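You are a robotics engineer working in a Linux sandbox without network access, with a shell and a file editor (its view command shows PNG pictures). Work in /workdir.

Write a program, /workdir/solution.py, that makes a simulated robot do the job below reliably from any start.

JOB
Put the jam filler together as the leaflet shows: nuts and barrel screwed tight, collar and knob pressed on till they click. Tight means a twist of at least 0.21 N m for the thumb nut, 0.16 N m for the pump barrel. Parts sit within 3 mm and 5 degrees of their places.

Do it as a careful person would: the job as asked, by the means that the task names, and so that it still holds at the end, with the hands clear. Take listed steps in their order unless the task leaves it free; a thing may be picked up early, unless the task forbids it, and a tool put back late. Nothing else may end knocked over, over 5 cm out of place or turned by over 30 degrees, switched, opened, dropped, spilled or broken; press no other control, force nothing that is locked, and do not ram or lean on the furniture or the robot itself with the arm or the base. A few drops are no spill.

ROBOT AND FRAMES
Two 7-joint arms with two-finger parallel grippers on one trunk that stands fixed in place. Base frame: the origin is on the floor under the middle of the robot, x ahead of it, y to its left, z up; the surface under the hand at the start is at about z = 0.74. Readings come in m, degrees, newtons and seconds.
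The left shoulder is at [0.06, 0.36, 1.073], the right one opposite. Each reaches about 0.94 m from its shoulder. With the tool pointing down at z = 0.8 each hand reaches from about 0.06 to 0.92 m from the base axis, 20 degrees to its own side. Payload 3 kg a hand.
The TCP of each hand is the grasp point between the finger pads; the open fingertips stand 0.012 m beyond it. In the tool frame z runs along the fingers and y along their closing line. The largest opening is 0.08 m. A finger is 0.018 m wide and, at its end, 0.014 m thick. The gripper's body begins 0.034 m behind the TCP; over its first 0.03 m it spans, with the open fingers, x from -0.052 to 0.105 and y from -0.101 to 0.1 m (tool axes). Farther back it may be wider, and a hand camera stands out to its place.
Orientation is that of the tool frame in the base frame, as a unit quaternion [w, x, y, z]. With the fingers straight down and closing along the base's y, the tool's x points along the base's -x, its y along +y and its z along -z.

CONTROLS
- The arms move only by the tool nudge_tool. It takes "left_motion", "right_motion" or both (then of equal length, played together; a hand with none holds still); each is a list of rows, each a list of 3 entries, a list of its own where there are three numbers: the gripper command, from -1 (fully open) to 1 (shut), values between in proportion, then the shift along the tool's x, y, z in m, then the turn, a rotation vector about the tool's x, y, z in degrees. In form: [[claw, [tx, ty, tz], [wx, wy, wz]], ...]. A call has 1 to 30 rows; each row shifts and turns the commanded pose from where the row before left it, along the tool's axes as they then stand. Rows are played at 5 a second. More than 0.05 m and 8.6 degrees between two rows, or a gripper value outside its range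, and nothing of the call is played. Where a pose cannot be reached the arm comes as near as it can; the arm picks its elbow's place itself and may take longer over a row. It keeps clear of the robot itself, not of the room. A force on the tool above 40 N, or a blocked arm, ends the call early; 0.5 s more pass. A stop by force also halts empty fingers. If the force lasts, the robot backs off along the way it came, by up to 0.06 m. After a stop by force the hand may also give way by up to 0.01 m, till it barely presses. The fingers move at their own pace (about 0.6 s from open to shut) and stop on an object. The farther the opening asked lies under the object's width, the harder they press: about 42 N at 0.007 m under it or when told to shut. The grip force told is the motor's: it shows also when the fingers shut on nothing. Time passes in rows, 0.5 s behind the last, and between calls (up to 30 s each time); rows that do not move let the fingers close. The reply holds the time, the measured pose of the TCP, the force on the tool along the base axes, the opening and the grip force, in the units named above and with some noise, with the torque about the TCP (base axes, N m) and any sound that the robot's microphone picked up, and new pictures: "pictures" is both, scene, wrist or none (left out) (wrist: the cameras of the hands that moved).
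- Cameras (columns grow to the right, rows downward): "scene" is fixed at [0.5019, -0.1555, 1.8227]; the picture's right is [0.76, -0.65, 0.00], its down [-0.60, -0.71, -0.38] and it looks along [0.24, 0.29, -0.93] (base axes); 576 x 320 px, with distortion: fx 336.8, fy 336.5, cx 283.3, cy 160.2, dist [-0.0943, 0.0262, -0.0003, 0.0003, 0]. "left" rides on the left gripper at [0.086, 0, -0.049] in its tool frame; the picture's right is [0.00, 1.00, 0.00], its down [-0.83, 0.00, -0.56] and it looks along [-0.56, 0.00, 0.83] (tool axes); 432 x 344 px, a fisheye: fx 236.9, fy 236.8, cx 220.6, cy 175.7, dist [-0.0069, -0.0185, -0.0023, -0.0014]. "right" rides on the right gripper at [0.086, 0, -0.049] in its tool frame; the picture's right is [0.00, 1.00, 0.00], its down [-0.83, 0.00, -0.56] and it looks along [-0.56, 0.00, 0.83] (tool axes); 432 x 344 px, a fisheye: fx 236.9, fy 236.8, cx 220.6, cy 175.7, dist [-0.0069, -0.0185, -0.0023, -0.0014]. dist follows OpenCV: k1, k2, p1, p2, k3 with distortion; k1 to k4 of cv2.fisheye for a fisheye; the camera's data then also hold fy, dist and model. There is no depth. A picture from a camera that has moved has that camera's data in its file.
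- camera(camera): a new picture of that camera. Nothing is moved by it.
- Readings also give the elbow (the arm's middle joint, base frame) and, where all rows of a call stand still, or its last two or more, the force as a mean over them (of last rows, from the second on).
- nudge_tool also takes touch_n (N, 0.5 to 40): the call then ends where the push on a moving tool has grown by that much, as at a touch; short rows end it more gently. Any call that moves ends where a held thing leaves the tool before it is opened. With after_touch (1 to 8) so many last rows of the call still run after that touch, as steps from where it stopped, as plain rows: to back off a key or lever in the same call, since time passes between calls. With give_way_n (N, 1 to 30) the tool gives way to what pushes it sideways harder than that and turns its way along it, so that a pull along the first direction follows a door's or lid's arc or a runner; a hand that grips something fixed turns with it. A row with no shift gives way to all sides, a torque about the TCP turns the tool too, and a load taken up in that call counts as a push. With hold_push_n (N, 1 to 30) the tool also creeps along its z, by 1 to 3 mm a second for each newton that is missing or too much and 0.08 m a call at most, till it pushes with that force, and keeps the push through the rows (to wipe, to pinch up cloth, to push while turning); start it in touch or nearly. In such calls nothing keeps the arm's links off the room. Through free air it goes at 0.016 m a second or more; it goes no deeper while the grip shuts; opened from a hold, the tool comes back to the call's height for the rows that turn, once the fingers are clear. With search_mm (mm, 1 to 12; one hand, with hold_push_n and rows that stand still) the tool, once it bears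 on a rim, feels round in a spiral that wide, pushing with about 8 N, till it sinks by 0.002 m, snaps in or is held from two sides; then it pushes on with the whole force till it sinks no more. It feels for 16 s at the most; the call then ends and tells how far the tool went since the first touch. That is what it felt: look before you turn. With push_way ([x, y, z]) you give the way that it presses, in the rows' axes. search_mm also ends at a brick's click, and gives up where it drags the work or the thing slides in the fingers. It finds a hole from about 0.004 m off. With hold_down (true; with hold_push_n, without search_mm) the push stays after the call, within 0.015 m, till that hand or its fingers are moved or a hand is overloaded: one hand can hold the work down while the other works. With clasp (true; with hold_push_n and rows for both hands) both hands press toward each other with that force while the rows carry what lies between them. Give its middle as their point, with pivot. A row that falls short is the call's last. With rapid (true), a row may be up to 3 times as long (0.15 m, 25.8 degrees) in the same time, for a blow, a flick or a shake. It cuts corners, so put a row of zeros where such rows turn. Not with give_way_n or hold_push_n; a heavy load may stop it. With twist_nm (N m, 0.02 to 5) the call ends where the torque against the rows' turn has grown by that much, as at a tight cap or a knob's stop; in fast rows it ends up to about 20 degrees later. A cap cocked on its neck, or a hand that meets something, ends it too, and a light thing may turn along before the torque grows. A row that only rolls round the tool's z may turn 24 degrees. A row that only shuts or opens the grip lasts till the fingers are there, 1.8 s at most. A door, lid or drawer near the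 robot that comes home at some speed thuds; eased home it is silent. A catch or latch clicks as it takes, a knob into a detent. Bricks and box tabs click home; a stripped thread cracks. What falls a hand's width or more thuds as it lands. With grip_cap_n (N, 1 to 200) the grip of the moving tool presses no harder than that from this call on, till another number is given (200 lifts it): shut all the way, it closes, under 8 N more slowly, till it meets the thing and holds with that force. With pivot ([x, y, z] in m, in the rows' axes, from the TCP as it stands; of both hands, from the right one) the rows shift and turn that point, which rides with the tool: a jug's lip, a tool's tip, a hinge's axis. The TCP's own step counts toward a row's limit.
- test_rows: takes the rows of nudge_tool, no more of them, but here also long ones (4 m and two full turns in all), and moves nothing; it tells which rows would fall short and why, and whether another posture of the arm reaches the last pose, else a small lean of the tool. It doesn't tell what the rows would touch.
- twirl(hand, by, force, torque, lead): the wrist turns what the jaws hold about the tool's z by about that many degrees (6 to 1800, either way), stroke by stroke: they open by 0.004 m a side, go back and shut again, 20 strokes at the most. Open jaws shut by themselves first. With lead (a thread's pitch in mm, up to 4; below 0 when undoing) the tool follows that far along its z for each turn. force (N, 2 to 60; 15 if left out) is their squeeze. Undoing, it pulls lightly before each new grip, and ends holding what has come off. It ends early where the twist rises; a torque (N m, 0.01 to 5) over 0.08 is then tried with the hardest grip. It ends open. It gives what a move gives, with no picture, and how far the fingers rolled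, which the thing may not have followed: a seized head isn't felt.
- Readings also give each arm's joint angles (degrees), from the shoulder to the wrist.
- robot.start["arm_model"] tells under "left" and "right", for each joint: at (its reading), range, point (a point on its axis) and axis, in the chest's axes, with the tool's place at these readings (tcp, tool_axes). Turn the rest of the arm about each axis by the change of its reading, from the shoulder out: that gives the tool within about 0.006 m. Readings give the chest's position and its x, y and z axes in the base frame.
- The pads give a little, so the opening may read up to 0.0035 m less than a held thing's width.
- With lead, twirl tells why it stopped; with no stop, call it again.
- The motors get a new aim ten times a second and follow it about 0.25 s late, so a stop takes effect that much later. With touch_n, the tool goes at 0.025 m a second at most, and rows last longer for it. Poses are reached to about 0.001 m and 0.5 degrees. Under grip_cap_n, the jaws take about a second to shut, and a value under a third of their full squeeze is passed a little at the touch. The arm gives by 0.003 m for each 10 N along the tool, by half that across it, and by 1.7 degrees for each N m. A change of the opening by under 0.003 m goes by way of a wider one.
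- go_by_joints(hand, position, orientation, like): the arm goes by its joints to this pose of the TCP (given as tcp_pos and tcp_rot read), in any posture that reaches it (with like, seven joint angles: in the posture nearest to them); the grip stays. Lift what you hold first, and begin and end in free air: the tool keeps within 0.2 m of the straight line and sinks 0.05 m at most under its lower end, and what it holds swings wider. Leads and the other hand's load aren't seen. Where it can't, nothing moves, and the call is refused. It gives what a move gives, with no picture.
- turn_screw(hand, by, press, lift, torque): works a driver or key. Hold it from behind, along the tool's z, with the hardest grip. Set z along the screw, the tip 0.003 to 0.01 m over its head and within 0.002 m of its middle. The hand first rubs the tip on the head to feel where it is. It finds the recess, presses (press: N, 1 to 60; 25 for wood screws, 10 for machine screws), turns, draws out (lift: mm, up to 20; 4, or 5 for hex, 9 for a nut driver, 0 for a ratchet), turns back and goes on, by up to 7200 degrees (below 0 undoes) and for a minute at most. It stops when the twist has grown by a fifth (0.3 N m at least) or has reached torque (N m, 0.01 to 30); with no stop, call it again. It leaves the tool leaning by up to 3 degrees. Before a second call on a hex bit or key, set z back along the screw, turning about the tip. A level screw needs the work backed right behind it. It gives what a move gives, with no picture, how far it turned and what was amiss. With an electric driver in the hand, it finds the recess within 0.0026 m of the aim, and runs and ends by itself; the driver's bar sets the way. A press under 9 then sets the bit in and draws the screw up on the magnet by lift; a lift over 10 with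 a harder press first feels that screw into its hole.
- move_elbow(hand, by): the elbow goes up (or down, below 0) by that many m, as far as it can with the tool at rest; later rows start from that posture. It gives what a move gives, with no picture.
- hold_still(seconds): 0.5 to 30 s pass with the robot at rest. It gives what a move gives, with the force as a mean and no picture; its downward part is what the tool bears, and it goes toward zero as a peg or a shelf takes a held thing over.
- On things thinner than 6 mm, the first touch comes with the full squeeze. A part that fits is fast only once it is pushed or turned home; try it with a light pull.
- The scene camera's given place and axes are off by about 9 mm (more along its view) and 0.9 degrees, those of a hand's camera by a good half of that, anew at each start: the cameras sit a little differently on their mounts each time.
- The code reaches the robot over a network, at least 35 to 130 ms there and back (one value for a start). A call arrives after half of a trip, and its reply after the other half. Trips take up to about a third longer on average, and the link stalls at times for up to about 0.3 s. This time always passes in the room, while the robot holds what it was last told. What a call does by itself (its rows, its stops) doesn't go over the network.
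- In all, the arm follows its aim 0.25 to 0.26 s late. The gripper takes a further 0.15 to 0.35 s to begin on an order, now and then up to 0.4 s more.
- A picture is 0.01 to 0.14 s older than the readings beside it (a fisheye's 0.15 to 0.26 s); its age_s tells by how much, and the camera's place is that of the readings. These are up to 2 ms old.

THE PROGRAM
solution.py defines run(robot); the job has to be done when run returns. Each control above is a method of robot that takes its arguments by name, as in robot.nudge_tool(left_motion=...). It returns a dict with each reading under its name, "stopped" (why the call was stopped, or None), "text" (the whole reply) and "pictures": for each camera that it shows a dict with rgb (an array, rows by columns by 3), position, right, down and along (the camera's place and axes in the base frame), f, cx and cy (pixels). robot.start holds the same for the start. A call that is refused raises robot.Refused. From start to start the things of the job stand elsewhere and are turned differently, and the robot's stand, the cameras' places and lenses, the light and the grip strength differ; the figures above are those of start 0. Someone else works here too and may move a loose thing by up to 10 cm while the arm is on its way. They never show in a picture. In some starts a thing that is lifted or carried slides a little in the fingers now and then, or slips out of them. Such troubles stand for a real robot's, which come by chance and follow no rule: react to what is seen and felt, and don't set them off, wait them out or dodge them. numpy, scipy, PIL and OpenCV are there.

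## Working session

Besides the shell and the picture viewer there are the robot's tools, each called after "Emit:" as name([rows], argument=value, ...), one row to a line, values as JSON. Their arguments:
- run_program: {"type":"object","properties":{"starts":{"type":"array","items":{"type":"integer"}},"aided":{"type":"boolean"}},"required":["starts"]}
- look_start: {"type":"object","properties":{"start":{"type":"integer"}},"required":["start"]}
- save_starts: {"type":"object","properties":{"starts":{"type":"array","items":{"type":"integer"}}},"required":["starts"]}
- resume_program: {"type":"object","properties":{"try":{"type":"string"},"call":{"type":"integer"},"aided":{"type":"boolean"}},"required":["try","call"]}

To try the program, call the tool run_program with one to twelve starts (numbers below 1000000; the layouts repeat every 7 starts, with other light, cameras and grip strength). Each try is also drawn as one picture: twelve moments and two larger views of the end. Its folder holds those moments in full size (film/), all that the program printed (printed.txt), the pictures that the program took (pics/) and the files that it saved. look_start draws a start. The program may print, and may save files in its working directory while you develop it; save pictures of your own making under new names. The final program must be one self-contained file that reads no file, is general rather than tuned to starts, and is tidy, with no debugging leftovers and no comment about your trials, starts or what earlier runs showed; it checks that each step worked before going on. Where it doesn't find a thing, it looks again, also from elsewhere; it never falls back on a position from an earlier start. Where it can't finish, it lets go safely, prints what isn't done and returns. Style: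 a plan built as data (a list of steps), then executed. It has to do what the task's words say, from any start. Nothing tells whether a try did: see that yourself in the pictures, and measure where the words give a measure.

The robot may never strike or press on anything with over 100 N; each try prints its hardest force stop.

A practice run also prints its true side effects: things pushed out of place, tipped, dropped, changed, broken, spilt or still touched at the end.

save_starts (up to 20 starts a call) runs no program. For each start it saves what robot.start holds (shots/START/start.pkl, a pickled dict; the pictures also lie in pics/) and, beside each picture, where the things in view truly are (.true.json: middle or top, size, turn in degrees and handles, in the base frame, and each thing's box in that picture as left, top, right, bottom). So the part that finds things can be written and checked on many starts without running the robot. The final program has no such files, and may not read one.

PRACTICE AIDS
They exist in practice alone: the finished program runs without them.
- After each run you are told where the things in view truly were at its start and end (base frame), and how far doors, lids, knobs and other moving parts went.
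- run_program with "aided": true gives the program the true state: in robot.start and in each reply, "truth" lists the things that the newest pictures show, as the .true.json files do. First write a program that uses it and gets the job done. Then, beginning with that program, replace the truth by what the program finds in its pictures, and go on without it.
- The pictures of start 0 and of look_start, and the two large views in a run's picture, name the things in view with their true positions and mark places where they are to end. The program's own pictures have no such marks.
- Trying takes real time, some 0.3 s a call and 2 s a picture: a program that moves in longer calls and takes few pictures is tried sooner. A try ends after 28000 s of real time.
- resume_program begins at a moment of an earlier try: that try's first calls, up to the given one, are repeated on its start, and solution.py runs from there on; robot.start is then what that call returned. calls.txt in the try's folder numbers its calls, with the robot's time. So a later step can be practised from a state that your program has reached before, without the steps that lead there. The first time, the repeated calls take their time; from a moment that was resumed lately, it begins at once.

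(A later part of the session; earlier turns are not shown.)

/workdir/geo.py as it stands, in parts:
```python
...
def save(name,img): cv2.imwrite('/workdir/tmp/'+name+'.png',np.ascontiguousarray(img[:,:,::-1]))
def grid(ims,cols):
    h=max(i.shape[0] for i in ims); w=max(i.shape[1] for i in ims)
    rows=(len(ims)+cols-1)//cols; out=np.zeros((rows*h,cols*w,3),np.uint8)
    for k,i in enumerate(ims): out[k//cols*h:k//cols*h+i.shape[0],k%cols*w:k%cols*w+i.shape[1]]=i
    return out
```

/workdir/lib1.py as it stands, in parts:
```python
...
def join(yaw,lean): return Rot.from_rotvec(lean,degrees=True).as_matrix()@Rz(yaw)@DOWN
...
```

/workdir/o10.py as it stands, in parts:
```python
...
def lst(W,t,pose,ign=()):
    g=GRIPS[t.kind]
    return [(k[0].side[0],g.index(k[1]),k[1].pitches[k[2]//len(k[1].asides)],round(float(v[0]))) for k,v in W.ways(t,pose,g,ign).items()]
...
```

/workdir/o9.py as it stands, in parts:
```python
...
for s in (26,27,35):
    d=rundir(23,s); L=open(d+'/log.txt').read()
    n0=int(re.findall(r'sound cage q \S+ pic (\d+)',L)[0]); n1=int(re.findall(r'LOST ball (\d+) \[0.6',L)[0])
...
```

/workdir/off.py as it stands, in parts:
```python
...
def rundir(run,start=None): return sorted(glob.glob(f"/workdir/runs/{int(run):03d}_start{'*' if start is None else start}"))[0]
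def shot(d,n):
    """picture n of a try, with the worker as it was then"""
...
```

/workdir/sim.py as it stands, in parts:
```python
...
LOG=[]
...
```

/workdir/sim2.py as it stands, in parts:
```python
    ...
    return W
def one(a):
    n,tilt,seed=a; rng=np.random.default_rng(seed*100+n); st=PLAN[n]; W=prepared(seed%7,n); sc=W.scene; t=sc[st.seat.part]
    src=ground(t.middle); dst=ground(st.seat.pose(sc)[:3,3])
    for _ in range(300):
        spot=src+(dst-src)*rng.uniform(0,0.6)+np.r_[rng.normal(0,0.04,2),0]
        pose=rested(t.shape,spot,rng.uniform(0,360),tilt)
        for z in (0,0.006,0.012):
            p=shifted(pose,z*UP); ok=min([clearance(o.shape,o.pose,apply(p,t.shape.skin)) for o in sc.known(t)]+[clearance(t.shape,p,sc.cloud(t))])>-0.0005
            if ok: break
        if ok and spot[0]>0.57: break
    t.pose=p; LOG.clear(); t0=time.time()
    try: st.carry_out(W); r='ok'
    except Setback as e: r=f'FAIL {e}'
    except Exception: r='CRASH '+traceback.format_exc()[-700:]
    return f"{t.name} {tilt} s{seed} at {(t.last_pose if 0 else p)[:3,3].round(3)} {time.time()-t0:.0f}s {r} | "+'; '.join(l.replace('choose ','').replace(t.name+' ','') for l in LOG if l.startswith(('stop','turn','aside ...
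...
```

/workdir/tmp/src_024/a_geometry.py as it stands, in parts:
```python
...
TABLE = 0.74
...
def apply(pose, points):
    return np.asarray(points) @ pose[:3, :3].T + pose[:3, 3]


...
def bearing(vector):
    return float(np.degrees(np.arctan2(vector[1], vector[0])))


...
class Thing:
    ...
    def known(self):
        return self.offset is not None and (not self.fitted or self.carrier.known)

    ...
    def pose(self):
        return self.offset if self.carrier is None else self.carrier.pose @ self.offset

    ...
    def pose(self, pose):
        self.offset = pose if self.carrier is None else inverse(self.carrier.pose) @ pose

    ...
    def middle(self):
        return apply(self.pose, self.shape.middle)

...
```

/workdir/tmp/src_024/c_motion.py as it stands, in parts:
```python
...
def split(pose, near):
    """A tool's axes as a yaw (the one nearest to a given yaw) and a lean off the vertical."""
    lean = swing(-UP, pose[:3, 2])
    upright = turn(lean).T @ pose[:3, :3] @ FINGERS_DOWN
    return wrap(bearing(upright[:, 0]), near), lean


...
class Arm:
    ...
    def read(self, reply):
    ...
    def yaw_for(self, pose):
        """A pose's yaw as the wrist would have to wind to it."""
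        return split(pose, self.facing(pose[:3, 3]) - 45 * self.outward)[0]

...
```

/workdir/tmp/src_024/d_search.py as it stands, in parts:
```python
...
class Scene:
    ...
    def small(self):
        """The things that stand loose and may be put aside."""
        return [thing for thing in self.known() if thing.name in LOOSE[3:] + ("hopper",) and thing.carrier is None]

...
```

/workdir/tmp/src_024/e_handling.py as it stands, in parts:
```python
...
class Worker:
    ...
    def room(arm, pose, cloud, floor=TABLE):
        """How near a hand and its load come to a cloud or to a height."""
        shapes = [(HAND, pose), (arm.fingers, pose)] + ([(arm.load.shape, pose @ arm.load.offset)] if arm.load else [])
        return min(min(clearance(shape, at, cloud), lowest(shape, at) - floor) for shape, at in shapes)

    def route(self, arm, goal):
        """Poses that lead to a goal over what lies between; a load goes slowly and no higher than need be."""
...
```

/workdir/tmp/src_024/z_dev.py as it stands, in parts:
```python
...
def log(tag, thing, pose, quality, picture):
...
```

```bash
cd /workdir && python3 - <<'E'
from off import *
d=rundir(24,38)
p=shot(d,71); W=p.W; sc=W.scene; a=W.right; a.pose=a.rest; a.yaw=0; a.opening=0.04
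q=shot(d,72)
r=W.route(a,q.tool)
h=sc['hopper']; c=apply(h.pose,h.shape.skin)
for x in r: print(x[:3,3].round(3), round(a.yaw_for(x)), round(W.room(a,x,c)*1e3))
E
```

```text
[ 0.39  -0.46   1.043] 0 20
[ 0.415 -0.436  1.043] 2 20
[ 0.439 -0.412  1.021] 3 20
[ 0.464 -0.388  0.999] 5 20
[ 0.489 -0.364  0.977] 6 20
[ 0.513 -0.34   0.955] 8 20
[ 0.538 -0.316  0.933] 9 20
[ 0.563 -0.291  0.911] 11 20
[ 0.587 -0.267  0.89 ] 12 20
[ 0.612 -0.243  0.89 ] 14 20
[ 0.637 -0.219  0.89 ] 15 20
[ 0.661 -0.195  0.89 ] 17 20
[ 0.686 -0.171  0.89 ] 19 20
[ 0.711 -0.147  0.89 ] 20 20
[ 0.735 -0.123  0.89 ] 22 20
[ 0.76  -0.099  0.89 ] 23 20
[ 0.785 -0.075  0.89 ] 25 20
[ 0.809 -0.051  0.89 ] 26 20
[ 0.834 -0.027  0.89 ] 28 20
[ 0.858 -0.003  0.89 ] 29 20
[ 0.858 -0.002  0.89 ] 29 20
```

```bash
cd /workdir && grep -H 'DROPPED\|held thing left' runs/02[0-4]_*/log.txt | grep -v SETBACK | cut -c1-170 | sed 's/runs\///; s/\/log.txt//'; V=1 W=200 ./lg 24 46 | sed -n '/choose block/,/===== 4/p' | head -50
```

```text
020_start15: 273.2 #136 l 11  [708.7 271.3 858.6] y-11.3 t10.6 F -0.1 -0.6 2.3 M 0.09 0.06 0.02 w 0.4 27.6 heard: thud stopped in row 11 (left hand): the hel
020_start15: 274.3 DROPPED left nut [0.7095 0.2734 0.8489]
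020_start24: 231.6 #111 l 15  [814.9 405.9 871.8] y-94.8 t0.5 F 0.3 0.1 2.7 M 0.1 0.02 -0.03 w 0.0 24.3 stopped in row 8 (left hand): the held thing left the
020_start24: 232.7 DROPPED block [0.806  0.409  0.8634]
023_start28: 274.6 DROPPED lid [0.6319 0.5498 0.8081]
023_start28: 433.1 #235 l 16  [686.4  -1.1 910.7] y-5.7 t5.2 F -1.1 0.0 0.0 M 0.1 0.01 0.04 w 0.0 22.0 stopped in row 12 (left hand): the held thing left the
023_start28: 435.2 DROPPED block [ 0.6864 -0.0084  0.9048]
023_start29: 257.2 DROPPED cage [0.7185 0.5558 0.8102]
023_start29: 434.8 #203 l 16  [685.6  22.4 910.5] y-1.0 t6.1 F 0.0 -0.3 0.4 M 0.05 0.02 0.0 w 0.0 30.2 stopped in row 11 (left hand): the held thing left the
023_start29: 437.0 DROPPED block [0.6856 0.0149 0.9043]
023_start35: 657.6 #302 l 10  [744.5 245.8 868.8] y-78.2 t0.6 F -0.5 -2.8 1.9 M 0.22 -0.11 -0.02 w 0.0 23.5 stopped in row 8 (left hand): the held thing left
023_start35: 659.9 DROPPED block [0.7365 0.2477 0.8595]
023_start35:2139.0 #862 r 23  [704.2 101.2 955.2] y173.4 t40.1 F -0.8 1.7 -0.7 M -0.14 -0.08 -0.1 w 0.2 22.1 stopped in row 19 (right hand): the held thing l
023_start35:2142.5 DROPPED ball [0.7102 0.0956 0.9503]
023_start37: 854.8 #330 l 20  [724.8  96.7 902.9] y-56.5 t15.0 F -0.1 -0.2 0.2 M 0.03 -0.03 -0.02 w 0.0 24.3 stopped in row 9 (left hand): the held thing lef
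023_start37: 857.1 DROPPED block [0.7189 0.0917 0.8965]
024_start44: 242.5 #125 l 15  [820.  347.6 791.5] y-79.3 t0.3 F -1.1 0.8 0.2 M 0.05 -0.04 -0.01 w 0.3 16.5 stopped in row 8 (left hand): the held thing left 
024_start44: 244.7 DROPPED block [0.8117 0.3464 0.7867]
024_start46: 225.4 DROPPED block [0.6923 0.1791 0.8657]
 168.2 choose block left 0 49.733 -9 0 0
 171.6 #84 l 12 [806.6 391.4 802. ] y-6.7 t0.3 F 0.8 0.9 0.7 M 0.02 0.0 -0.01 w 36.2 0.1
 172.6 confirm block q 0.91 pic 20 [853.6 430.7 740. ] yaw -97.1 d [-1. 0.6 0. ] err [ 0.7 -0.2 -0.1] tyaw -96.0 ttilt 0
 173.8 #87 l 1 [809. 390. 803.7] y-6.7 t0.4 F -0.2 0.5 0.7 M 0.02 0.06 0.0 w 36.2 0.1
 176.8 #88 l 12 {touch_n: 4} [811. 391. 759.4] y-7.2 t0.3 F 0.0 0.2 -0.5 M 0.01 -0.01 0.02 w 36.2 0.1
 177.9 confirm block q 0.88 pic 21 [854.4 430.1 740. ] yaw -97.4 d [ 0.8 -0.6 0. ] err [ 1.5 -0.7 -0.1] tyaw -96.0 ttilt 0
 179.4 #91 l 1 [809.9 390.6 759.2] y-7.2 t0.4 F 1.0 0.7 -0.1 M -0.02 0.03 0.0 w 36.2 0.0
 180.6 #92 l 1 [809.9 390.9 759.2] y-7.2 t0.4 F -0.4 -0.1 0.6 M 0.0 -0.05 0.03 w 19.4 20.8
 182.0 #93 l 4 {touch_n: 30} [794.1 389.4 759.5] y-7.3 t0.6 F 1.8 0.4 2.1 M -0.13 0.04 -0.01 w 19.4 20.8
 183.2 #94 l 1 [793.7 389.1 758.4] y-7.3 t0.6 F -0.7 -0.3 -0.4 M -0.01 -0.02 0.02 w 43.4 0.0
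 184.6 #95 l 4 [793.2 390.5 798.5] y-7.2 t0.6 F 0.2 0.3 0.2 M 0.01 0.0 -0.02 w 43.4 0.1
 186.6 #96 l 7 [786.7 426.2 907.1] y5.2 t0.4 F 0.4 0.3 0.2 M -0.02 0.02 0.0 w 43.4 0.0
 197.7 #99 l 10 [651.4 180.4 903.5] y-16.7 t0.3 F -0.1 -1.0 -0.4 M -0.03 -0.03 0.0 w 43.4 0.0
 198.8 confirm base q 0.95 pic 23 [676.9 174.1 740. ] yaw -74.7 d [-0. 0.3 0. ] err [-0.1 0.1 1.8] tyaw -74.0 ttilt 0
 198.8 choose block left 0 42.072 -103 0 0
 203.2 #102 l 15 [836.9 425.6 804.6] y-97.5 t0.2 F 0.1 0.4 0.9 M 0.01 0.01 0.01 w 70.4 0.0
 204.3 confirm block q 0.95 pic 24 [837.8 428.6 740. ] yaw -97.8 d [-0.1 0.2 0. ] err [-0.1 -0.2 -0.1] tyaw -97.0 ttilt 0
 205.3 #105 l 1 [837.8 429.2 806.1] y-98.0 t0.4 F -0.4 -0.8 -1.0 M -0.02 -0.03 0.01 w 70.4 0.0
 208.3 #106 l 12 {touch_n: 4} [837.1 430.3 763. ] y-97.5 t0.4 F 0.0 -0.6 0.3 M 0.0 0.02 0.03 w 70.4 0.1
 209.3 confirm block q 0.91 pic 25 [837.9 429. 740. ] yaw -97.8 d [0.1 0.4 0. ] err [ 0. 0.2 -0.1] tyaw -97.0 ttilt 0
 210.7 #109 l 1 [838.2 428.4 761.4] y-97.5 t0.2 F 0.3 0.2 0.5 M 0.0 0.0 -0.04 w 70.4 0.0
 211.4 #110 l 1 [838.2 428.4 761.7] y-97.5 t0.2 F 0.4 -0.1 -0.4 M 0.0 -0.02 -0.03 w 70.4 0.0
 213.1 #111 l 1 [838. 428.4 761.8] y-97.5 t0.3 F -0.2 -1.1 -0.2 M 0.1 0.07 -0.07 w 48.0 21.2
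 217.2 #112 l 16 [794. 208.5 783.9] y-75.2 t0.2 F -0.6 -0.3 -3.1 M 0.01 -0.02 -0.01 w 48.0 21.5
 219.8 #113 l 10 [704.4 179. 900.8] y-74.6 t0.5 F 0.0 -0.5 -3.4 M 0.03 0.0 0.0 w 48.0 20.9
 222.1 #116 l 3 [701.2 180.9 874. ] y-74.6 t0.2 F -1.1 0.4 0.8 M 0.0 0.01 0.03 w 48.0 0.1
 223.2 SETBACK the block has slipped out of the fingers
 223.2 ===== 3 block onto the studs
 224.4 MARK 3 call 119
 225.4 DROPPED block [0.6923 0.1791 0.8657]
 226.9 #121 l 1 [701.1 181. 871.7] y-74.6 t0.2 F -0.5 0.1 0.0 M -0.03 0.02 -0.01 w 12.0 0.1
 228.3 #122 l 4 [701. 180.2 910.5] y-74.6 t0.2 F 0.2 0.5 -0.3 M -0.01 -0.02 0.02 w 12.0 0.0
 232.0 #124 l 10 [666. 183.7 913.3] y-15.9 t0.2 F 0.2 -0.4 -0.1 M 0.0 -0.01 0.01 w 12.0 0.1
 233.1 confirm base q 0.78 pic 28 [677.2 174.2 740. ] yaw -74.7 d [0.2 0.1 0. ] err [0.2 0.2 1.8] tyaw -74.0 ttilt 0
 233.1 sound block q 0.95 pic 28 [701.2 180.6 780.3] yaw -74.7 lean [0.3 0.3] d err [-0.4 0.1 0.2] tyaw -75.0 ttilt 0
 233.1 TRUE pump block [0.693, 0.178, 0.796] -75.0 0 [0.78, 0.812] 
 238.6 #127 l 14 [667.6 213.5 906.5] y-96.1 t15.1 F 0.4 0.0 -0.2 M 0.03 0.0 0.01 w 12.0 0.0
 239.6 confirm base q 0.87 pic 29 [676.8 174. 740. ] yaw -74.8 d [-0.2 -0.1 0. ] err [-0.2 -0. 1.8] tyaw -74.0 ttilt 0
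 239.6 sound block q 0.97 pic 29 [701.2 180.6 780.2] yaw -74.7 lean [0.3 0.5] d err [-0.3 0.2 0.1] tyaw -75.0 ttilt 0
 239.6 TRUE pump block [0.693, 0.178, 0.796] -75.0 0 [0.78, 0.812] 
 246.3 #130 l 20 [644.8 169.3 905.6] y43.9 t14.6 F 0.3 0.1 0.4 M -0.01 0.01 -0.02 w 12.0 0.0
 247.4 confirm base q 0.77 pic 30 [677.1 174.1 740. ] yaw -74.8 d [0.1 0.1 0. ] err [0.1 0.1 1.8] tyaw -74.0 ttilt 0
 247.4 sound block q 0.93 pic 30 [701.2 180.5 780. ] yaw -74.8 lean [0.2 0.3] d err [-0.4 0. -0.1] tyaw -75.0 ttilt 0
 247.4 TRUE pump block [0.693, 0.178, 0.796] -75.0 0 [0.78, 0.812] 
 247.4 ===== 4 left thumb nut screwed tight
```

```bash
cd /workdir && grep -h ' held ' runs/024_*/log.txt | awk '{for(i=1;i<=NF;i++) if($i=="d"){print}}' | python3 -c "
import sys,re
for l in sys.stdin:
    m=re.search(r' d \[(.*?)\] err \[(.*?)\]',l); d=list(map(float,m[1].split())); e=list(map(float,m[2].split())); q=float(re.search(r'q ([\d.]+)',l)[1])
    if max(map(abs,d))>2.5 or max(map(abs,e))>1.6 or q<0.6: print(l.strip()[:190])
"; echo; V=1 W=230 ./lg 24 41 | sed -n '/===== 14/,/SETBACK/p' | tail -22; echo; for s in 43 48; do G='twirl|=====.[4568] ' W=200 ./lg 24 $s; done
```

```text
169.0    held left nut q 0.98 pic 20 [734.5 370.4 759.4] yaw 89.8 lean [-0.5 -4.9] d [ 2.6  0.  -1.1] err [ 1.9  0.5 -1.3] tyaw -111.0 ttilt 1
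714.3    held left nozzle q 0.58 pic 48 [628.1 210.8 795.1] yaw -55.9 lean [ 23.7 -86.8] d [ 0.2  0.3 -0.6] err [-0.3 -0.3 -0.9] tyaw -75.0 ttilt 90
1404.7    held hopper q 0.93 pic 117 [691.1 211.2 848. ] yaw -4.6 lean [-0.4 -2.1] d [ 2.6 -0.4 -0.7] err [-0.7  0.6  0. ] tyaw -106.0 ttilt 2
1261.1    held hopper q 0.81 pic 103 [688.5 222.9 851.2] yaw 90.9 lean [ 4.3 -0.7] d [-0.3  7.4 -1. ] err [-0.1  0.1 -0.8] tyaw -33.0 ttilt 3
1297.3    held cage q 0.84 pic 98 [682.8 210.4 828.8] yaw 98.7 lean [ 0.6 -0.7] d [ 0.1  0.5 -3.7] err [-0.5  0.2 -0. ] tyaw -55.0 ttilt 1
1310.2    held hopper q 0.95 pic 110 [689.4 209.9 849.2] yaw -6.6 lean [-1.4  0.1] d [-0.3 -2.7 -0.9] err [0.5 0.  0.3] tyaw -110.0 ttilt 1
1278.1    held knob q 0.91 pic 88 [706.6 144.4 927.1] yaw 74.9 lean [-0.3 -1.3] d [ 0.6 -0.2 -0.3] err [-1.7  0.5 -0.5] tyaw -49.0 ttilt 1

1371.7 sound lid q 0.91 pic 115 [689.4 216.3 904.5] yaw -74.4 lean [-0. -0.2] d [0. 0.1 1. ] err [-0.6 0.3 0.3] tyaw -83.0 ttilt 0
1371.7 TRUE hopper lid [0.69, 0.216, 0.921] -83.0 0 [0.904, 0.938] [-35.8 0.2 141. ]
1371.7 short [np.float64(0.95)]
1371.7 ===== 16 look the filler over
1373.5 MARK 16 call 563
1375.4 #564 l 7 [535.9 225. 971.9] y-16.1 t24.9 F -0.2 0.2 -0.4 M 0.02 -0.02 0.01 w 34.0 0.1
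1376.5 confirm base q 0.93 pic 116 [674.9 174.5 740. ] yaw -74.5 d [-0.2 -0.3 0. ] err [-0.1 0.5 1.8] tyaw -74.0 ttilt 0
1376.5 sound left nozzle q 0.86 pic 116 [664.2 218.5 795.3] yaw -164.5 lean [ 24.2 -89.5] d [0.9 0.3 0. ] err [-0.2 0.5 -0.9] tyaw -75.0 ttilt 93
1376.5 short [np.float64(-0.89)]
1376.5 confirm base q 0.93 pic 116 [674.9 174.5 740. ] yaw -74.5 d [-0.1 -0.2 0. ] err [-0.1 0.5 1.8] tyaw -74.0 ttilt 0
1376.5 sound right nozzle q 0.80 pic 116 [687.7 131.4 795.3] yaw -164.5 lean [ 24.7 -89.1] d [0.3 0.1 0. ] err [-0.6 0.1 -0.7] tyaw -74.0 ttilt 93
1376.5 short [np.float64(-0.32)]
1376.5 confirm base q 0.93 pic 116 [674.9 174.5 740. ] yaw -74.5 d [-0. -0. 0.] err [-0.1 0.5 1.8] tyaw -74.0 ttilt 0
1376.5 sound knob q 1.00 pic 116 [708.6 146.5 893.8] yaw -74.5 lean [-0.1 0.1] d [ 0. 0. -0.2] err [-1.4 -1.4 -0.8] tyaw -46.0 ttilt 0
1376.5 short [np.float64(-0.19)]
1376.5 confirm base q 0.93 pic 116 [674.9 174.5 740. ] yaw -74.5 d [ 0. -0. 0.] err [-0.1 0.5 1.8] tyaw -74.0 ttilt 0
1376.5 sound hopper q 0.94 pic 116 [689.3 215.9 811.4] yaw -74.5 lean [ 0.1 -0.1] d [-0. -0. 0.1] err [-0.7 -0.2 -0.5] tyaw -77.0 ttilt 0
1376.5 short [np.float64(0.13)]
1376.5 confirm base q 0.93 pic 116 [674.9 174.5 740. ] yaw -74.5 d [-0. -0. 0.] err [-0.1 0.5 1.8] tyaw -74.0 ttilt 0
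1376.5 sound lid q 0.98 pic 116 [689.3 215.9 903.8] yaw -74.5 lean [ 0.2 -0.3] d [-0. -0. 0.3] err [-0.7 -0.2 -0.4] tyaw -83.0 ttilt 0
1376.5 short [np.float64(0.31)]
1386.3 #567 l 10 [ 390.3 456.5 1041. ] y0.1 t0.5 F 0.0 0.0 0.0 M 0.0 0.04 -0.03 w 34.0 0.1

 284.0 ===== 4 left thumb nut screwed tight
 399.9 #179 l twirl {by: 1440, force: 15, torque: 0.28, lead: 1.25} [678.4 260.1 831.4] y126.0 t0.3 F 0.5 0.3 0.0 M 0.01 0.0 0.01 w 42.2 0.0 fingers rolled: 1030.0 strokes: 7
 463.4 #180 l twirl {by: 1440, force: 15, torque: 0.28, lead: 1.25} [677.5 260.6 830.1] y125.7 t0.5 F 0.4 0.5 -0.3 M -0.02 0.02 -0.02 w 42.9 0.1 fingers rolled: 900.0 strokes: 6
 501.9 #181 l twirl {by: 1440, force: 15, torque: 0.28, lead: 1.25} [677.6 260.3 831.9] y-137.4 t0.7 F 1.4 -0.4 0.1 M -0.04 0.02 0.03 w 41.6 0.1 fingers rolled: 257.0 strokes: 4 stopped: TWIST
 505.6 ===== 5 right thumb nut screwed tight
 630.2 #221 l twirl {by: 1440, force: 15, torque: 0.28, lead: 1.25} [726.6 103.2 827.6] y121.8 t0.7 F 0.5 -0.3 -0.2 M 0.01 0.0 0.0 w 41.9 0.0 fingers rolled: 1020.0 strokes: 7
 693.5 #222 l twirl {by: 1440, force: 15, torque: 0.28, lead: 1.25} [726.6 103.1 825.3] y121.2 t0.8 F -0.1 -0.1 0.3 M -0.01 0.03 0.03 w 41.9 0.1 fingers rolled: 900.0 strokes: 6
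 761.3 #223 l twirl {by: 1440, force: 15, torque: 0.28, lead: 1.25} [726.4 101. 829.4] y120.9 t0.5 F -0.5 -0.7 -0.6 M 0.03 0.01 0.02 w 41.4 0.0 fingers rolled: 900.0 strokes: 6
 830.8 #224 l twirl {by: 1440, force: 15, torque: 0.28, lead: 1.25} [723.5 102.4 834.6] y131.2 t0.9 F -0.5 -0.7 0.2 M -0.01 -0.03 0.02 w 42.7 0.1 fingers rolled: 711.0 strokes: 6
 898.9 #225 l twirl {by: 1440, force: 15, torque: 0.28, lead: 1.25} [721.5 102.8 836.2] y121.0 t1.2 F 0.0 -0.7 -0.1 M -0.01 0.0 0.01 w 41.8 0.0 fingers rolled: 910.0 strokes: 6
 962.3 #226 l twirl {by: 1440, force: 15, torque: 0.28, lead: 1.25} [722.4 101.4 837. ] y121.2 t0.9 F 0.0 0.2 -0.3 M 0.0 0.0 -0.01 w 41.8 0.1 fingers rolled: 720.0 strokes: 6
1018.7 #227 l twirl {by: 1440, force: 15, torque: 0.28, lead: 1.25} [709.2 101.9 840.2] y-111.8 t0.6 F 0.1 -0.2 0.2 M 0.01 -0.02 0.0 w 0.2 16.0 fingers rolled: 319.0 strokes: 5 stopped: the grip shut 
1111.3 #246 l twirl {by: 1440, force: 15, torque: 0.24, lead: 1.25} [743.7 94.7 832. ] y127.2 t0.4 F 0.0 -0.6 -0.3 M -0.03 0.06 0.02 w 42.9 0.1 fingers rolled: 841.0 strokes: 7
1161.9 #247 l twirl {by: 1440, force: 15, torque: 0.24, lead: 1.25} [743.2 93.8 833.2] y-143.7 t0.4 F -0.7 -0.2 0.4 M -0.02 0.0 0.03 w 41.3 0.0 fingers rolled: 273.0 strokes: 6 stopped: TWIST
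1165.4 ===== 6 left nozzle into its socket
1252.3 ===== 8 pump barrel screwed tight
1417.4 #363 l twirl {by: 1440, force: 15, torque: 0.21, lead: 1.5} [726.6 137.4 859.6] y-150.5 t0.9 F 1.1 -0.8 -0.7 M -0.02 0.02 0.01 w 43.3 0.1 fingers rolled: 972.0 strokes: 8 stopped: TWIST
 297.8 ===== 4 left thumb nut screwed tight
 411.4 #186 l twirl {by: 1440, force: 15, torque: 0.28, lead: 1.25} [676.2 259.1 830.3] y125.0 t0.6 F 0.4 0.1 0.5 M -0.01 -0.01 0.01 w 41.8 0.1 fingers rolled: 1030.0 strokes: 7
 474.0 #187 l twirl {by: 1440, force: 15, torque: 0.28, lead: 1.25} [675.8 258.3 829. ] y124.5 t0.8 F -0.3 -0.6 -0.1 M 0.03 0.0 0.02 w 41.8 0.1 fingers rolled: 900.0 strokes: 6
 559.1 #188 l twirl {by: 1440, force: 15, torque: 0.28, lead: 1.25} [674.6 259.3 834. ] y-104.2 t0.9 F 1.1 -0.5 0.4 M 0.01 0.03 -0.02 w 41.8 0.1 fingers rolled: 829.0 strokes: 8 stopped: TWIST
 562.9 ===== 5 right thumb nut screwed tight
 681.3 #226 l twirl {by: 1440, force: 15, torque: 0.28, lead: 1.25} [719.1 102. 829.8] y125.0 t0.6 F -0.6 -0.9 0.1 M 0.0 0.01 0.05 w 42.0 0.0 fingers rolled: 1030.0 strokes: 7
 744.0 #227 l twirl {by: 1440, force: 15, torque: 0.28, lead: 1.25} [718.6 101.7 828.1] y124.3 t1.0 F -0.1 -0.1 0.2 M 0.0 -0.03 0.01 w 42.2 0.0 fingers rolled: 900.0 strokes: 6
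 818.4 #228 l twirl {by: 1440, force: 15, torque: 0.28, lead: 1.25} [718.3 100.8 828.7] y-133.1 t1.7 F 0.7 0.4 -0.7 M -0.03 0.01 0.03 w 42.0 0.1 fingers rolled: 676.0 strokes: 8
 893.6 #229 l twirl {by: 1440, force: 15, torque: 0.28, lead: 1.25} [717.8 100.6 831.9] y-102.0 t1.5 F 0.4 -0.5 0.2 M -0.02 0.03 0.0 w 42.8 0.1 fingers rolled: 508.0 strokes: 10 stopped: TWIST
 897.4 ===== 6 left nozzle into its socket
 989.2 ===== 8 pump barrel screwed tight
1148.3 #338 l twirl {by: 1440, force: 15, torque: 0.21, lead: 1.5} [705.8 143.9 857.7] y-132.1 t0.3 F 0.0 0.4 0.1 M -0.02 0.03 0.02 w 41.8 0.1 fingers rolled: 982.0 strokes: 8 stopped: TWIST
```

```bash
cd /workdir && python3 - <<'E'
import glob,re,numpy as np
for d in sorted(glob.glob('runs/02[0-4]_start*')):
    try: L=open(d+'/log.txt').read().split('\n')
    except: continue
    F=[float(m[2]) for l in L for m in [re.search(r' w ([\d.]+) ([\d.]+)',l)] if m and float(m[2])>5 and float(m[1])>5]
    if not F: continue
    drops=[l.split()[2] if l.split()[1]=='DROPPED' else l.split()[1] for l in L if 'DROPPED' in l]
    tw=[]
    for l in L:
        if '=====' in l and re.search('screwed',l): tw.append('|')
        m=re.search(r"twirl.*'torque': ([\d.]+).*?\[ *[\d.]+ +[-\d.]+ +([\d.]+) *\].*rolled: ([\d.]+) strokes: (\d+)(.*)",l)
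        if m: tw.append(f"{float(m[3]):.0f}/{m[4]}"+('T' if 'torque asked' in m[5] else '!' if 'stopped' in m[5] else ''))
    print(d[5:],round(np.median(F)),drops,' '.join(tw)[:230])
E
V=1 W=230 ./lg 24 41 | sed -n '/===== 14/,$p' | sed '/SETBACK/q' | tail -18
```

```text
020_start14 41 [] 
020_start15 38 ['left'] 
020_start16 27 [] 1040/7 890/6 142/5T 1020/7 900/6 289/4T 609/9 365/6T 2/2T 2/2T 2/2T 28/2T 90/2
020_start17 40 [] 670/9 721/7 673/8T 1020/7 900/6 184/4T 971/8T 1/2T 2/2T 2/2T 90/4 90/3
020_start18 27 [] 1030/7 721/7 306/6T 1030/7 900/6 428/6T 957/8T 1/2T 2/2T 2/2T 30/2T 90/2
020_start19 41 [] 
020_start20 45 [] 
020_start21 23 [] 
020_start22 42 [] 670/9 721/7 662/6T 1030/7 900/6 261/5T 429/9 509/7T 1/2T 2/2T 13/2T 22/2T 90/2
020_start23 25 [] 561/9 601/9 470/9 415/8T 1020/7 900/6 184/4T 946/8T 0/2T 0/2T 2/2T 2/2T 90/3
020_start24 31 ['block'] 
020_start25 36 [] 730/7 841/7 496/7T 1030/7 900/6 236/4T 551/7 406/5T 0/2T 1/2T 2/2T 90/3 90/2
021_start1 22 [] 
021_start2 27 [] 
021_start3 27 [] 
021_start4 32 [] 
021_start6 30 [] 
023_start26 35 [] | 1040/7 900/6 365/8T | 1020/7 900/6 223/4T | 972/8T
023_start27 40 [] | 1030/7 900/6 130/3T | 1030/7 900/6 234/4T | 981/9T
023_start28 29 ['lid', 'block'] 
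023_start29 42 ['cage', 'block'] 
023_start30 36 [] 
023_start31 38 [] 
023_start32 29 [] 
023_start33 36 [] 
023_start34 26 [] 
023_start35 30 ['block', 'ball'] | 1030/7 900/6 134/4T | 1020/7 900/6 184/4T | 972/8T
023_start36 33 [] 
023_start37 31 ['block'] 
024_start38 44 [] | 1030/7 900/6 162/3T | 1020/7 900/6 153/3T | 983/8T
024_start39 41 [] | 1030/7 890/6 246/4T | 1030/7 900/6 271/4T | 982/8T
024_start40 38 [] | 1040/7 900/6 279/6T | 1020/7 900/6 216/4T | 972/8T
024_start41 37 [] | 1030/7 900/6 233/6T | 1030/7 900/6 140/3T | 981/8T
024_start42 24 [] | 1030/7 900/6 463/5T | 1020/7 900/6 390/5T | 972/8T
024_start43 23 [] | 1030/7 900/6 257/4T | 1020/7 900/6 900/6 711/6 910/6 720/6 319/5! 841/7 273/6T | 972/8T
024_start44 24 ['block'] | 1040/7 900/6 900/7 293/4T | 1020/7 900/6 437/5T | 972/8T
024_start45 33 [] | 1030/7 900/6 261/5T | | 1020/7 900/6 136/4T | 972/8T
024_start46 21 ['block'] | 1020/7 900/6 159/3T | 1030/7 900/6 320/4T | 1002/8T
024_start47 44 [] | 1030/7 900/6 239/4T | 1020/7 900/6 447/5T | 972/8T
024_start48 23 [] | 1030/7 900/6 829/8T | 1030/7 900/6 676/8 508/10T | 982/8T
024_start49 38 [] | 1030/7 900/6 136/4T | 1020/7 900/6 748/8T | 972/8T
1247.2 confirm hopper q 0.87 pic 101 [ 711.2 -340.6 740. ] yaw 2.6 d [-0.7 0.3 0. ] err [-0.8 0.4 0.1] tyaw -121.0 ttilt 0
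1248.2 #486 r 1 [ 709.5 -295.1 830.7] y2.6 t9.6 F 0.5 0.4 0.4 M -0.01 0.04 0.03 w 19.3 0.1
1249.3 #487 r 1 [ 709.6 -295. 830.9] y2.6 t9.8 F 1.2 0.6 1.1 M -0.05 -0.07 0.02 w 2.4 37.0
1256.3 #488 r 30 [ 647.7 198.6 1029.9] y87.4 t9.7 F -0.1 -0.7 -1.3 M -0.03 0.11 -0.01 w 2.3 36.8
1257.6 #489 r 4 [645.2 217.2 969.3] y90.2 t10.1 F -0.5 1.0 -1.8 M -0.08 0.1 0.03 w 2.3 37.1
1260.0 #492 r 3 [642.3 215.1 943.1] y90.7 t10.0 F -0.5 -0.3 -1.0 M 0.03 0.09 0.0 w 2.3 37.0
1261.1 held hopper q 0.81 pic 103 [688.5 222.9 851.2] yaw 90.9 lean [ 4.3 -0.7] d [-0.3 7.4 -1. ] err [-0.1 0.1 -0.8] tyaw -33.0 ttilt 3
1261.1 confirm base q 0.91 pic 102 [675.4 175.3 740. ] yaw -74.1 d [0.4 0.2 0. ] err [0.4 1.3 1.8] tyaw -74.0 ttilt 0
1261.1 confirm base q 0.85 pic 103 [675.3 175.5 740. ] yaw -74.0 d [0.1 0.3 0. ] err [0.3 1.5 1.8] tyaw -74.0 ttilt 0
1265.3 #495 r 1 [640.4 212.8 935. ] y90.7 t5.7 F -0.3 -0.5 -1.3 M 0.02 0.06 0.01 w 2.3 37.1
1266.9 #496 r 2 [642.7 214.2 926. ] y90.8 t5.7 F 0.4 -0.2 -1.4 M -0.01 0.09 0.02 w 2.3 37.6
1267.7 #497 r 1 [642.8 214. 926. ] y90.8 t5.7 F -0.1 -0.2 -2.4 M 0.0 0.05 0.01 w 2.3 37.0 right hand out of reach, approached as far as the arm can: row 1 (row 1: the arm is stretched; short by 0.004 m and 0.0 degrees)
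1268.6 #498 r 1 [642.9 214.3 925. ] y90.8 t5.8 F -0.8 0.4 -2.4 M 0.0 0.11 -0.03 w 2.3 37.0
1272.8 #499 r 18 {touch_n: 4} [644. 215.4 903.3] y90.8 t5.8 F -1.5 -0.2 1.3 M 0.02 -0.04 0.0 w 2.3 36.7
1272.8 felt False [ 0.3477 0.4293 -0.2791]
1274.9 #500 r 8 [642.8 213.6 929.1] y90.7 t5.8 F 0.5 -0.3 -1.2 M 0.04 0.08 -0.02 w 2.3 36.6 right hand out of reach, approached as far as the arm can: row 8 (row 8: the arm is stretched; short by 0.005 m and 0.0 degrees)
1275.9 #501 r 2 [643.9 214.8 934.9] y90.6 t6.2 F 0.4 0.7 -2.1 M 0.02 0.08 0.0 w 2.3 37.3
1275.9 SETBACK the hopper does not go in
```

```bash
cd /workdir && python3 - <<'E'
import sim2,re
s=open('sim2.py').read()
s=s.replace("def one(a):\n    n,tilt,seed=a;","def setup(a):\n    n,tilt,seed=a;").replace("    t.pose=p; LOG.clear(); t0=time.time()\n","    t.pose=p; return W,st,t\ndef one(a):\n    n,tilt,seed=a; W,st,t=setup(a); p=t.pose; LOG.clear(); t0=time.time()\n")
open('sim2.py','w').write(s)
E
cat > o12.py <<'E'
from o10 import *
def top(W,t,tools=(),size=330,half=0.16):
    im=np.full((size,size,3),255,np.uint8); c=t.middle
    def px(P): return np.c_[size/2-(P[:,1]-c[1])/half*size/2,size/2-(P[:,0]-c[0])/half*size/2].astype(np.int32)
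    pcs=[(apply(o.pose,pc.points),o) for o in W.scene.known() for pc in o.shape.solids]
    for P,o in sorted(pcs,key=lambda x:x[0][:,2].max()):
        g=int(np.clip(230-(P[:,2].max()-TABLE)*1500,40,230)); h=cv2.convexHull(px(P))
        cv2.fillConvexPoly(im,h,(255,60,60) if o is t else (g,g,g)); cv2.polylines(im,[h],True,(0,0,0))
    cv2.polylines(im,[cv2.convexHull(px(apply(t.pose,t.shape.corners)))],True,(255,0,0))
    return im
if __name__=='__main__':
    ims=[]
    for a in [(6,94,18),(6,94,19),(8,0,25),(9,94,27),(9,94,28),(10,0,30),(10,90,31),(12,90,36)]:
        W,st,t=setup(a); print(t.name,a,t.middle.round(3),round(bearing(t.pose[:3,2])),'here',lst(W,t,t.pose),'ign',lst(W,t,t.pose,W.scene.small()),'\n   there',lst(W,t,st.seat.pose(W.scene,st.seat.rest)))
        ims.append(top(W,t))
    save('a',grid(ims,4))
E
python3 o12.py
```

```text
left nozzle (6, 94, 18) [0.692 0.089 0.761] -32 here [] ign [] 
   there [('l', 0, -100, 13), ('l', 0, -90, 24), ('l', 0, -80, 23), ('l', 0, -70, 20), ('l', 0, -60, 18), ('l', 0, -50, 12), ('l', 0, 50, 7), ('l', 0, 60, 16), ('l', 0, 70, 18), ('l', 0, 80, 21), ('l', 0, 90, 18), ('l', 0, 100, 15), ('l', 1, -100, 16), ('l', 1, -90, 23), ('l', 1, -80, 21), ('l', 1, -70, 20), ('l', 1, -60, 19), ('l', 1, -50, 15), ('l', 1, 50, 10), ('l', 1, 60, 17), ('l', 1, 70, 19), ('l', 1, 80, 20), ('l', 1, 90, 19), ('l', 1, 100, 18), ('r', 0, -80, 23), ('r', 0, -70, 20), ('r', 0, -60, 18), ('r', 0, -50, 12), ('r', 0, 50, 7), ('r', 0, 60, 16), ('r', 0, 70, 18), ('r', 0, 80, 21), ('r', 1, -80, 21), ('r', 1, -70, 20), ('r', 1, -60, 19), ('r', 1, -50, 15), ('r', 1, 50, 10), ('r', 1, 60, 17), ('r', 1, 70, 18), ('r', 1, 80, 19)]
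left nozzle (6, 94, 19) [ 0.77  -0.04   0.755] -126 here [] ign [] 
   there [('l', 0, -100, 13), ('l', 0, -90, 24), ('l', 0, -80, 23), ('l', 0, -70, 20), ('l', 0, -60, 18), ('l', 0, -50, 12), ('l', 0, 50, 7), ('l', 0, 60, 16), ('l', 0, 70, 18), ('l', 0, 80, 21), ('l', 0, 90, 18), ('l', 0, 100, 15), ('l', 1, -100, 16), ('l', 1, -90, 23), ('l', 1, -80, 21), ('l', 1, -70, 20), ('l', 1, -60, 19), ('l', 1, -50, 15), ('l', 1, 50, 10), ('l', 1, 60, 17), ('l', 1, 70, 19), ('l', 1, 80, 20), ('l', 1, 90, 19), ('l', 1, 100, 18), ('r', 0, -80, 23), ('r', 0, -70, 20), ('r', 0, -60, 18), ('r', 0, -50, 12), ('r', 0, 50, 7), ('r', 0, 60, 16), ('r', 0, 70, 18), ('r', 0, 80, 21), ('r', 1, -80, 21), ('r', 1, -70, 20), ('r', 1, -60, 19), ('r', 1, -50, 15), ('r', 1, 50, 10), ('r', 1, 60, 17), ('r', 1, 70, 18), ('r', 1, 80, 19)]
barrel (8, 0, 25) [ 0.91  -0.092  0.784] 0 here [] ign [] 
   there [('l', 0, -50, 19), ('l', 0, -40, 20), ('l', 0, -30, 22), ('l', 0, -20, 23), ('l', 0, -10, 24), ('l', 0, 0, 25), ('l', 0, 10, 24), ('l', 0, 20, 23), ('l', 0, 30, 22), ('l', 0, 40, 21), ('l', 0, 50, 19), ('r', 0, -50, 18), ('r', 0, -40, 19), ('r', 0, -30, 20), ('r', 0, -20, 21), ('r', 0, -10, 22), ('r', 0, 10, 24), ('r', 0, 20, 23), ('r', 0, 30, 22), ('r', 0, 40, 21), ('r', 0, 50, 20)]
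piston (9, 94, 27) [ 0.896 -0.034  0.754] -52 here [] ign [] 
   there [('l', 0, -50, 19), ('l', 0, -40, 20), ('l', 0, -30, 21), ('l', 0, -20, 23), ('l', 0, -10, 24), ('l', 0, 0, 25), ('l', 0, 10, 24), ('l', 0, 20, 23), ('l', 0, 30, 22), ('l', 0, 40, 21), ('l', 0, 50, 20), ('r', 0, -50, 18), ('r', 0, -40, 19), ('r', 0, -30, 20), ('r', 0, -20, 21), ('r', 0, -10, 22), ('r', 0, 10, 24), ('r', 0, 20, 23), ('r', 0, 30, 22), ('r', 0, 40, 21), ('r', 0, 50, 20)]
piston (9, 94, 28) [0.801 0.066 0.748] 180 here [] ign [] 
   there [('l', 0, -50, 19), ('l', 0, -40, 20), ('l', 0, -30, 21), ('l', 0, -20, 23), ('l', 0, -10, 24), ('l', 0, 0, 25), ('l', 0, 10, 24), ('l', 0, 20, 23), ('l', 0, 30, 22), ('l', 0, 40, 21), ('l', 0, 50, 20), ('r', 0, -50, 18), ('r', 0, -40, 19), ('r', 0, -30, 20), ('r', 0, -20, 21), ('r', 0, -10, 22), ('r', 0, 10, 24), ('r', 0, 20, 23), ('r', 0, 30, 22), ('r', 0, 40, 21), ('r', 0, 50, 20)]
collar (10, 0, 30) [0.613 0.143 0.76 ] 0 here [] ign [] 
   there [('l', 0, -50, 18), ('l', 0, -40, 16), ('l', 0, -30, 15), ('l', 0, -20, 14), ('l', 0, -10, 14), ('l', 0, 0, 15), ('l', 0, 10, 14), ('l', 0, 20, 14), ('l', 0, 30, 15), ('l', 0, 40, 17), ('l', 0, 50, 19), ('r', 0, -50, 17), ('r', 0, -40, 15), ('r', 0, -30, 13), ('r', 0, -20, 13), ('r', 0, -10, 12), ('r', 0, 10, 14), ('r', 0, 20, 14), ('r', 0, 30, 15), ('r', 0, 40, 17), ('r', 0, 50, 19)]
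collar (10, 90, 31) [0.794 0.052 0.758] 147 here [] ign [] 
   there [('l', 0, -50, 18), ('l', 0, -40, 16), ('l', 0, -30, 15), ('l', 0, -20, 14), ('l', 0, -10, 15), ('l', 0, 0, 15), ('l', 0, 10, 14), ('l', 0, 20, 14), ('l', 0, 30, 15), ('l', 0, 40, 17), ('l', 0, 50, 19), ('r', 0, -50, 17), ('r', 0, -40, 15), ('r', 0, -30, 13), ('r', 0, -20, 13), ('r', 0, -10, 11), ('r', 0, 10, 14), ('r', 0, 20, 14), ('r', 0, 30, 15), ('r', 0, 40, 17), ('r', 0, 50, 19)]
cage (12, 90, 36) [0.723 0.347 0.754] 89 here [('l', 0, -120, 10), ('l', 0, -110, 16), ('l', 0, -100, 22), ('l', 0, -90, 24), ('l', 0, -80, 22), ('l', 0, 50, 6), ('l', 0, 60, 16), ('l', 0, 70, 20), ('l', 0, 80, 17), ('l', 0, 90, 16), ('l', 0, 100, 12), ('l', 1, 250, 11), ('l', 1, 260, 16), ('l', 1, 270, 21)] ign [('l', 0, -120, 10), ('l', 0, -110, 16), ('l', 0, -100, 22), ('l', 0, -90, 24), ('l', 0, -80, 22), ('l', 0, -70, 19), ('l', 0, 40, 5), ('l', 0, 50, 17), ('l', 0, 60, 18), ('l', 0, 70, 20), ('l', 0, 80, 17), ('l', 0, 90, 16), ('l', 0, 100, 12), ('l', 1, 250, 11), ('l', 1, 260, 16), ('l', 1, 270, 21)] 
   there [('l', 0, -10, 20), ('l', 0, 10, 18)]
```

View /workdir/tmp/a.png

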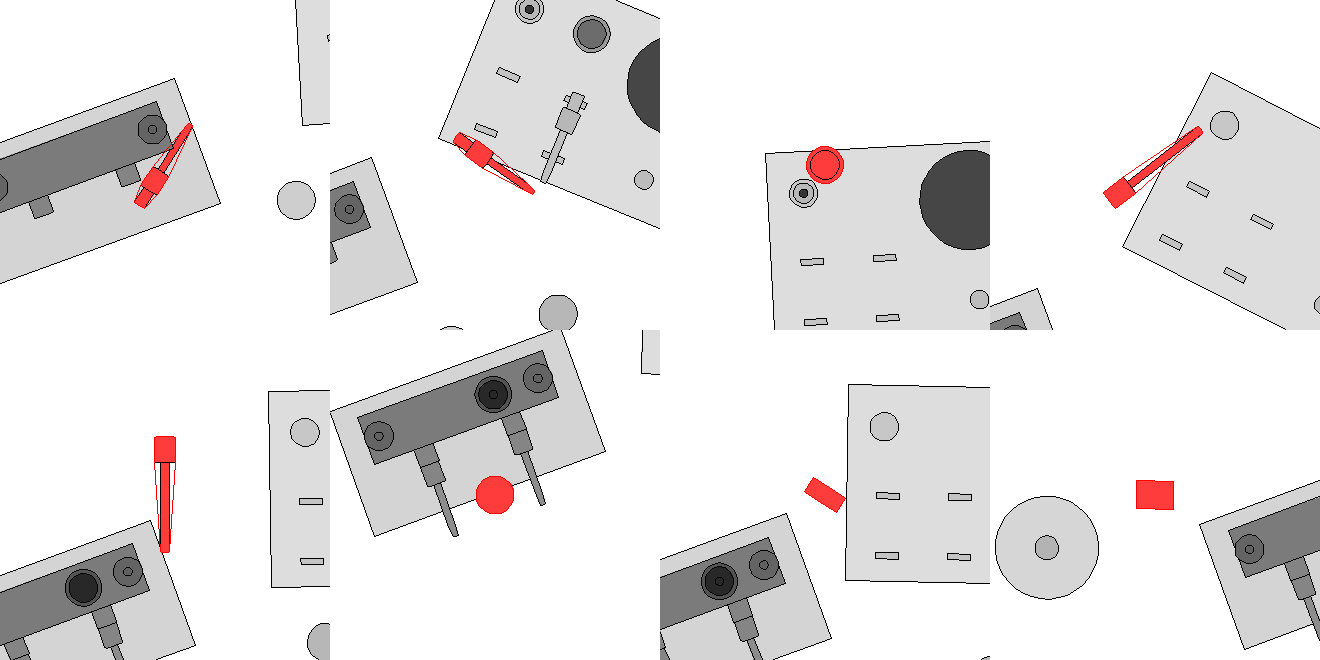

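```bash
cd /workdir && grep -H 'LOST block' runs/023_start{28,29,35,37}/log.txt runs/020_start24/log.txt | cut -c1-170 | head -40; python3 - <<'E'
from off import *
import re
ims=[]
for run,s in ((23,28),(23,29),(23,37)):
    d=rundir(run,s); L=open(d+'/log.txt').read(); i=L.index('DROPPED block')
    n=int(re.search(r'LOST block (\d+)',L[i:])[1]); print(s,n)
    for k in range(3):
        p=shot(d,n+k); ims.append(np.ascontiguousarray(p.raw[::-1,::-1]))
    print([t for t in p.truth if t['name']=='pump block'])
save('a',grid(ims,3))
E
```

```text
runs/023_start28/log.txt: 473.2 LOST block 60 [ 0.6864 -0.0084  0.74  ] [([0.669, 0.139, 0.785], 42.0, 90)]
runs/023_start28/log.txt: 495.9 LOST block 63 [0.768 0.05  0.74 ] [([0.669, 0.139, 0.785], 42.0, 90)]
runs/023_start28/log.txt: 519.6 LOST block 66 [ 0.768 -0.2    0.74 ] [([0.669, 0.139, 0.785], 42.0, 90)]
runs/023_start28/log.txt: 540.9 LOST block 69 [0.768 0.3   0.74 ] [([0.669, 0.139, 0.785], 42.0, 90)]
runs/023_start28/log.txt: 595.3 LOST block 75 [0.768 0.55  0.74 ] [([0.669, 0.139, 0.785], 42.0, 90)]
runs/023_start28/log.txt: 628.0 LOST block 78 [ 0.6864 -0.0084  0.74  ] [([0.669, 0.139, 0.785], 42.0, 90)]
runs/023_start28/log.txt: 652.4 LOST block 81 [0.768 0.05  0.74 ] [([0.669, 0.139, 0.785], 42.0, 90)]
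runs/023_start28/log.txt: 675.3 LOST block 84 [ 0.768 -0.2    0.74 ] [([0.669, 0.139, 0.785], 42.0, 90)]
runs/023_start28/log.txt: 696.7 LOST block 87 [0.768 0.3   0.74 ] [([0.669, 0.139, 0.785], 42.0, 90)]
runs/023_start28/log.txt: 751.6 LOST block 93 [0.768 0.55  0.74 ] [([0.669, 0.139, 0.785], 42.0, 90)]
runs/023_start28/log.txt: 787.1 LOST block 96 [ 0.6864 -0.0084  0.74  ] [([0.669, 0.139, 0.785], 42.0, 90)]
runs/023_start28/log.txt: 811.2 LOST block 99 [0.768 0.05  0.74 ] [([0.669, 0.139, 0.785], 42.0, 90)]
runs/023_start28/log.txt: 835.5 LOST block 102 [ 0.768 -0.2    0.74 ] [([0.669, 0.139, 0.785], 42.0, 90)]
runs/023_start28/log.txt: 858.5 LOST block 105 [0.768 0.3   0.74 ] [([0.669, 0.139, 0.785], 42.0, 90)]
runs/023_start28/log.txt: 909.9 LOST block 111 [0.768 0.55  0.74 ] [([0.669, 0.139, 0.785], 42.0, 90)]
runs/023_start29/log.txt: 186.0 LOST block 21 [0.8716 0.479  0.74  ] [([0.896, 0.56, 0.756], -108.0, 0)]
runs/023_start29/log.txt: 472.2 LOST block 56 [0.6856 0.0149 0.74  ] [([0.698, 0.12, 0.768], 28.0, 0)]
runs/023_start35/log.txt:  78.3 LOST block 8 [0.7852 0.1707 0.74  ] [([0.916, 0.46, 0.756], -106.0, 0)]
runs/023_start35/log.txt:  97.9 LOST block 11 [0.766 0.05  0.74 ] [([0.916, 0.46, 0.756], -106.0, 0)]
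runs/023_start35/log.txt: 118.5 LOST block 14 [0.766 0.3   0.74 ] [([0.916, 0.46, 0.756], -106.0, 0)]
runs/023_start35/log.txt: 431.8 LOST block 48 [0.9158 0.4597 0.74  ] [([0.846, 0.412, 0.756], -104.0, 0)]
runs/023_start35/log.txt: 679.0 LOST block 79 [0.7365 0.2477 0.74  ] [([0.821, 0.37, 0.756], -104.0, 0)]
runs/023_start37/log.txt: 894.0 LOST block 100 [0.7189 0.0917 0.74  ] [([0.855, 0.095, 0.756], -103.0, 180)]
runs/023_start37/log.txt: 914.5 LOST block 103 [0.772 0.05  0.74 ] [([0.855, 0.095, 0.756], -103.0, 180)]
runs/023_start37/log.txt: 933.2 LOST block 106 [0.772 0.3   0.74 ] [([0.855, 0.095, 0.756], -103.0, 180)]
runs/023_start37/log.txt: 961.8 LOST block 109 [ 0.772 -0.2    0.74 ] [([0.855, 0.095, 0.756], -103.0, 180)]
runs/023_start37/log.txt: 986.8 LOST block 112 [0.772 0.55  0.74 ] [([0.855, 0.095, 0.756], -103.0, 180)]
runs/023_start37/log.txt:1028.1 LOST block 115 [0.7189 0.0917 0.74  ] [([0.855, 0.095, 0.756], -103.0, 180)]
runs/023_start37/log.txt:1049.4 LOST block 118 [0.772 0.05  0.74 ] [([0.855, 0.095, 0.756], -103.0, 180)]
runs/023_start37/log.txt:1070.8 LOST block 121 [0.772 0.3   0.74 ] [([0.855, 0.095, 0.756], -103.0, 180)]
runs/023_start37/log.txt:1097.9 LOST block 124 [ 0.772 -0.2    0.74 ] [([0.855, 0.095, 0.756], -103.0, 180)]
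runs/023_start37/log.txt:1122.4 LOST block 127 [0.772 0.55  0.74 ] [([0.855, 0.095, 0.756], -103.0, 180)]
runs/023_start37/log.txt:1153.5 LOST block 130 [0.7189 0.0917 0.74  ] [([0.855, 0.095, 0.756], -103.0, 180)]
runs/023_start37/log.txt:1174.1 LOST block 133 [0.772 0.05  0.74 ] [([0.855, 0.095, 0.756], -103.0, 180)]
runs/023_start37/log.txt:1195.4 LOST block 136 [0.772 0.3   0.74 ] [([0.855, 0.095, 0.756], -103.0, 180)]
runs/023_start37/log.txt:1226.9 LOST block 139 [ 0.772 -0.2    0.74 ] [([0.855, 0.095, 0.756], -103.0, 180)]
runs/023_start37/log.txt:1250.2 LOST block 142 [0.772 0.55  0.74 ] [([0.855, 0.095, 0.756], -103.0, 180)]
28 60
[{'name': 'pump block', 'centre': [0.669, 0.139, 0.785], 'size': [0.19, 0.066, 0.032], 'yaw': 42.0, 'tilt': 90, 'foot_top_z': [0.752, 0.818]}]
29 56
[{'name': 'pump block', 'centre': [0.698, 0.12, 0.768], 'size': [0.19, 0.066, 0.032], 'yaw': 28.0, 'tilt': 0, 'foot_top_z': [0.752, 0.784]}]
37 100
[{'name': 'pump block', 'centre': [0.855, 0.095, 0.756], 'size': [0.19, 0.066, 0.032], 'yaw': -103.0, 'tilt': 180, 'foot_top_z': [0.74, 0.772]}]
```

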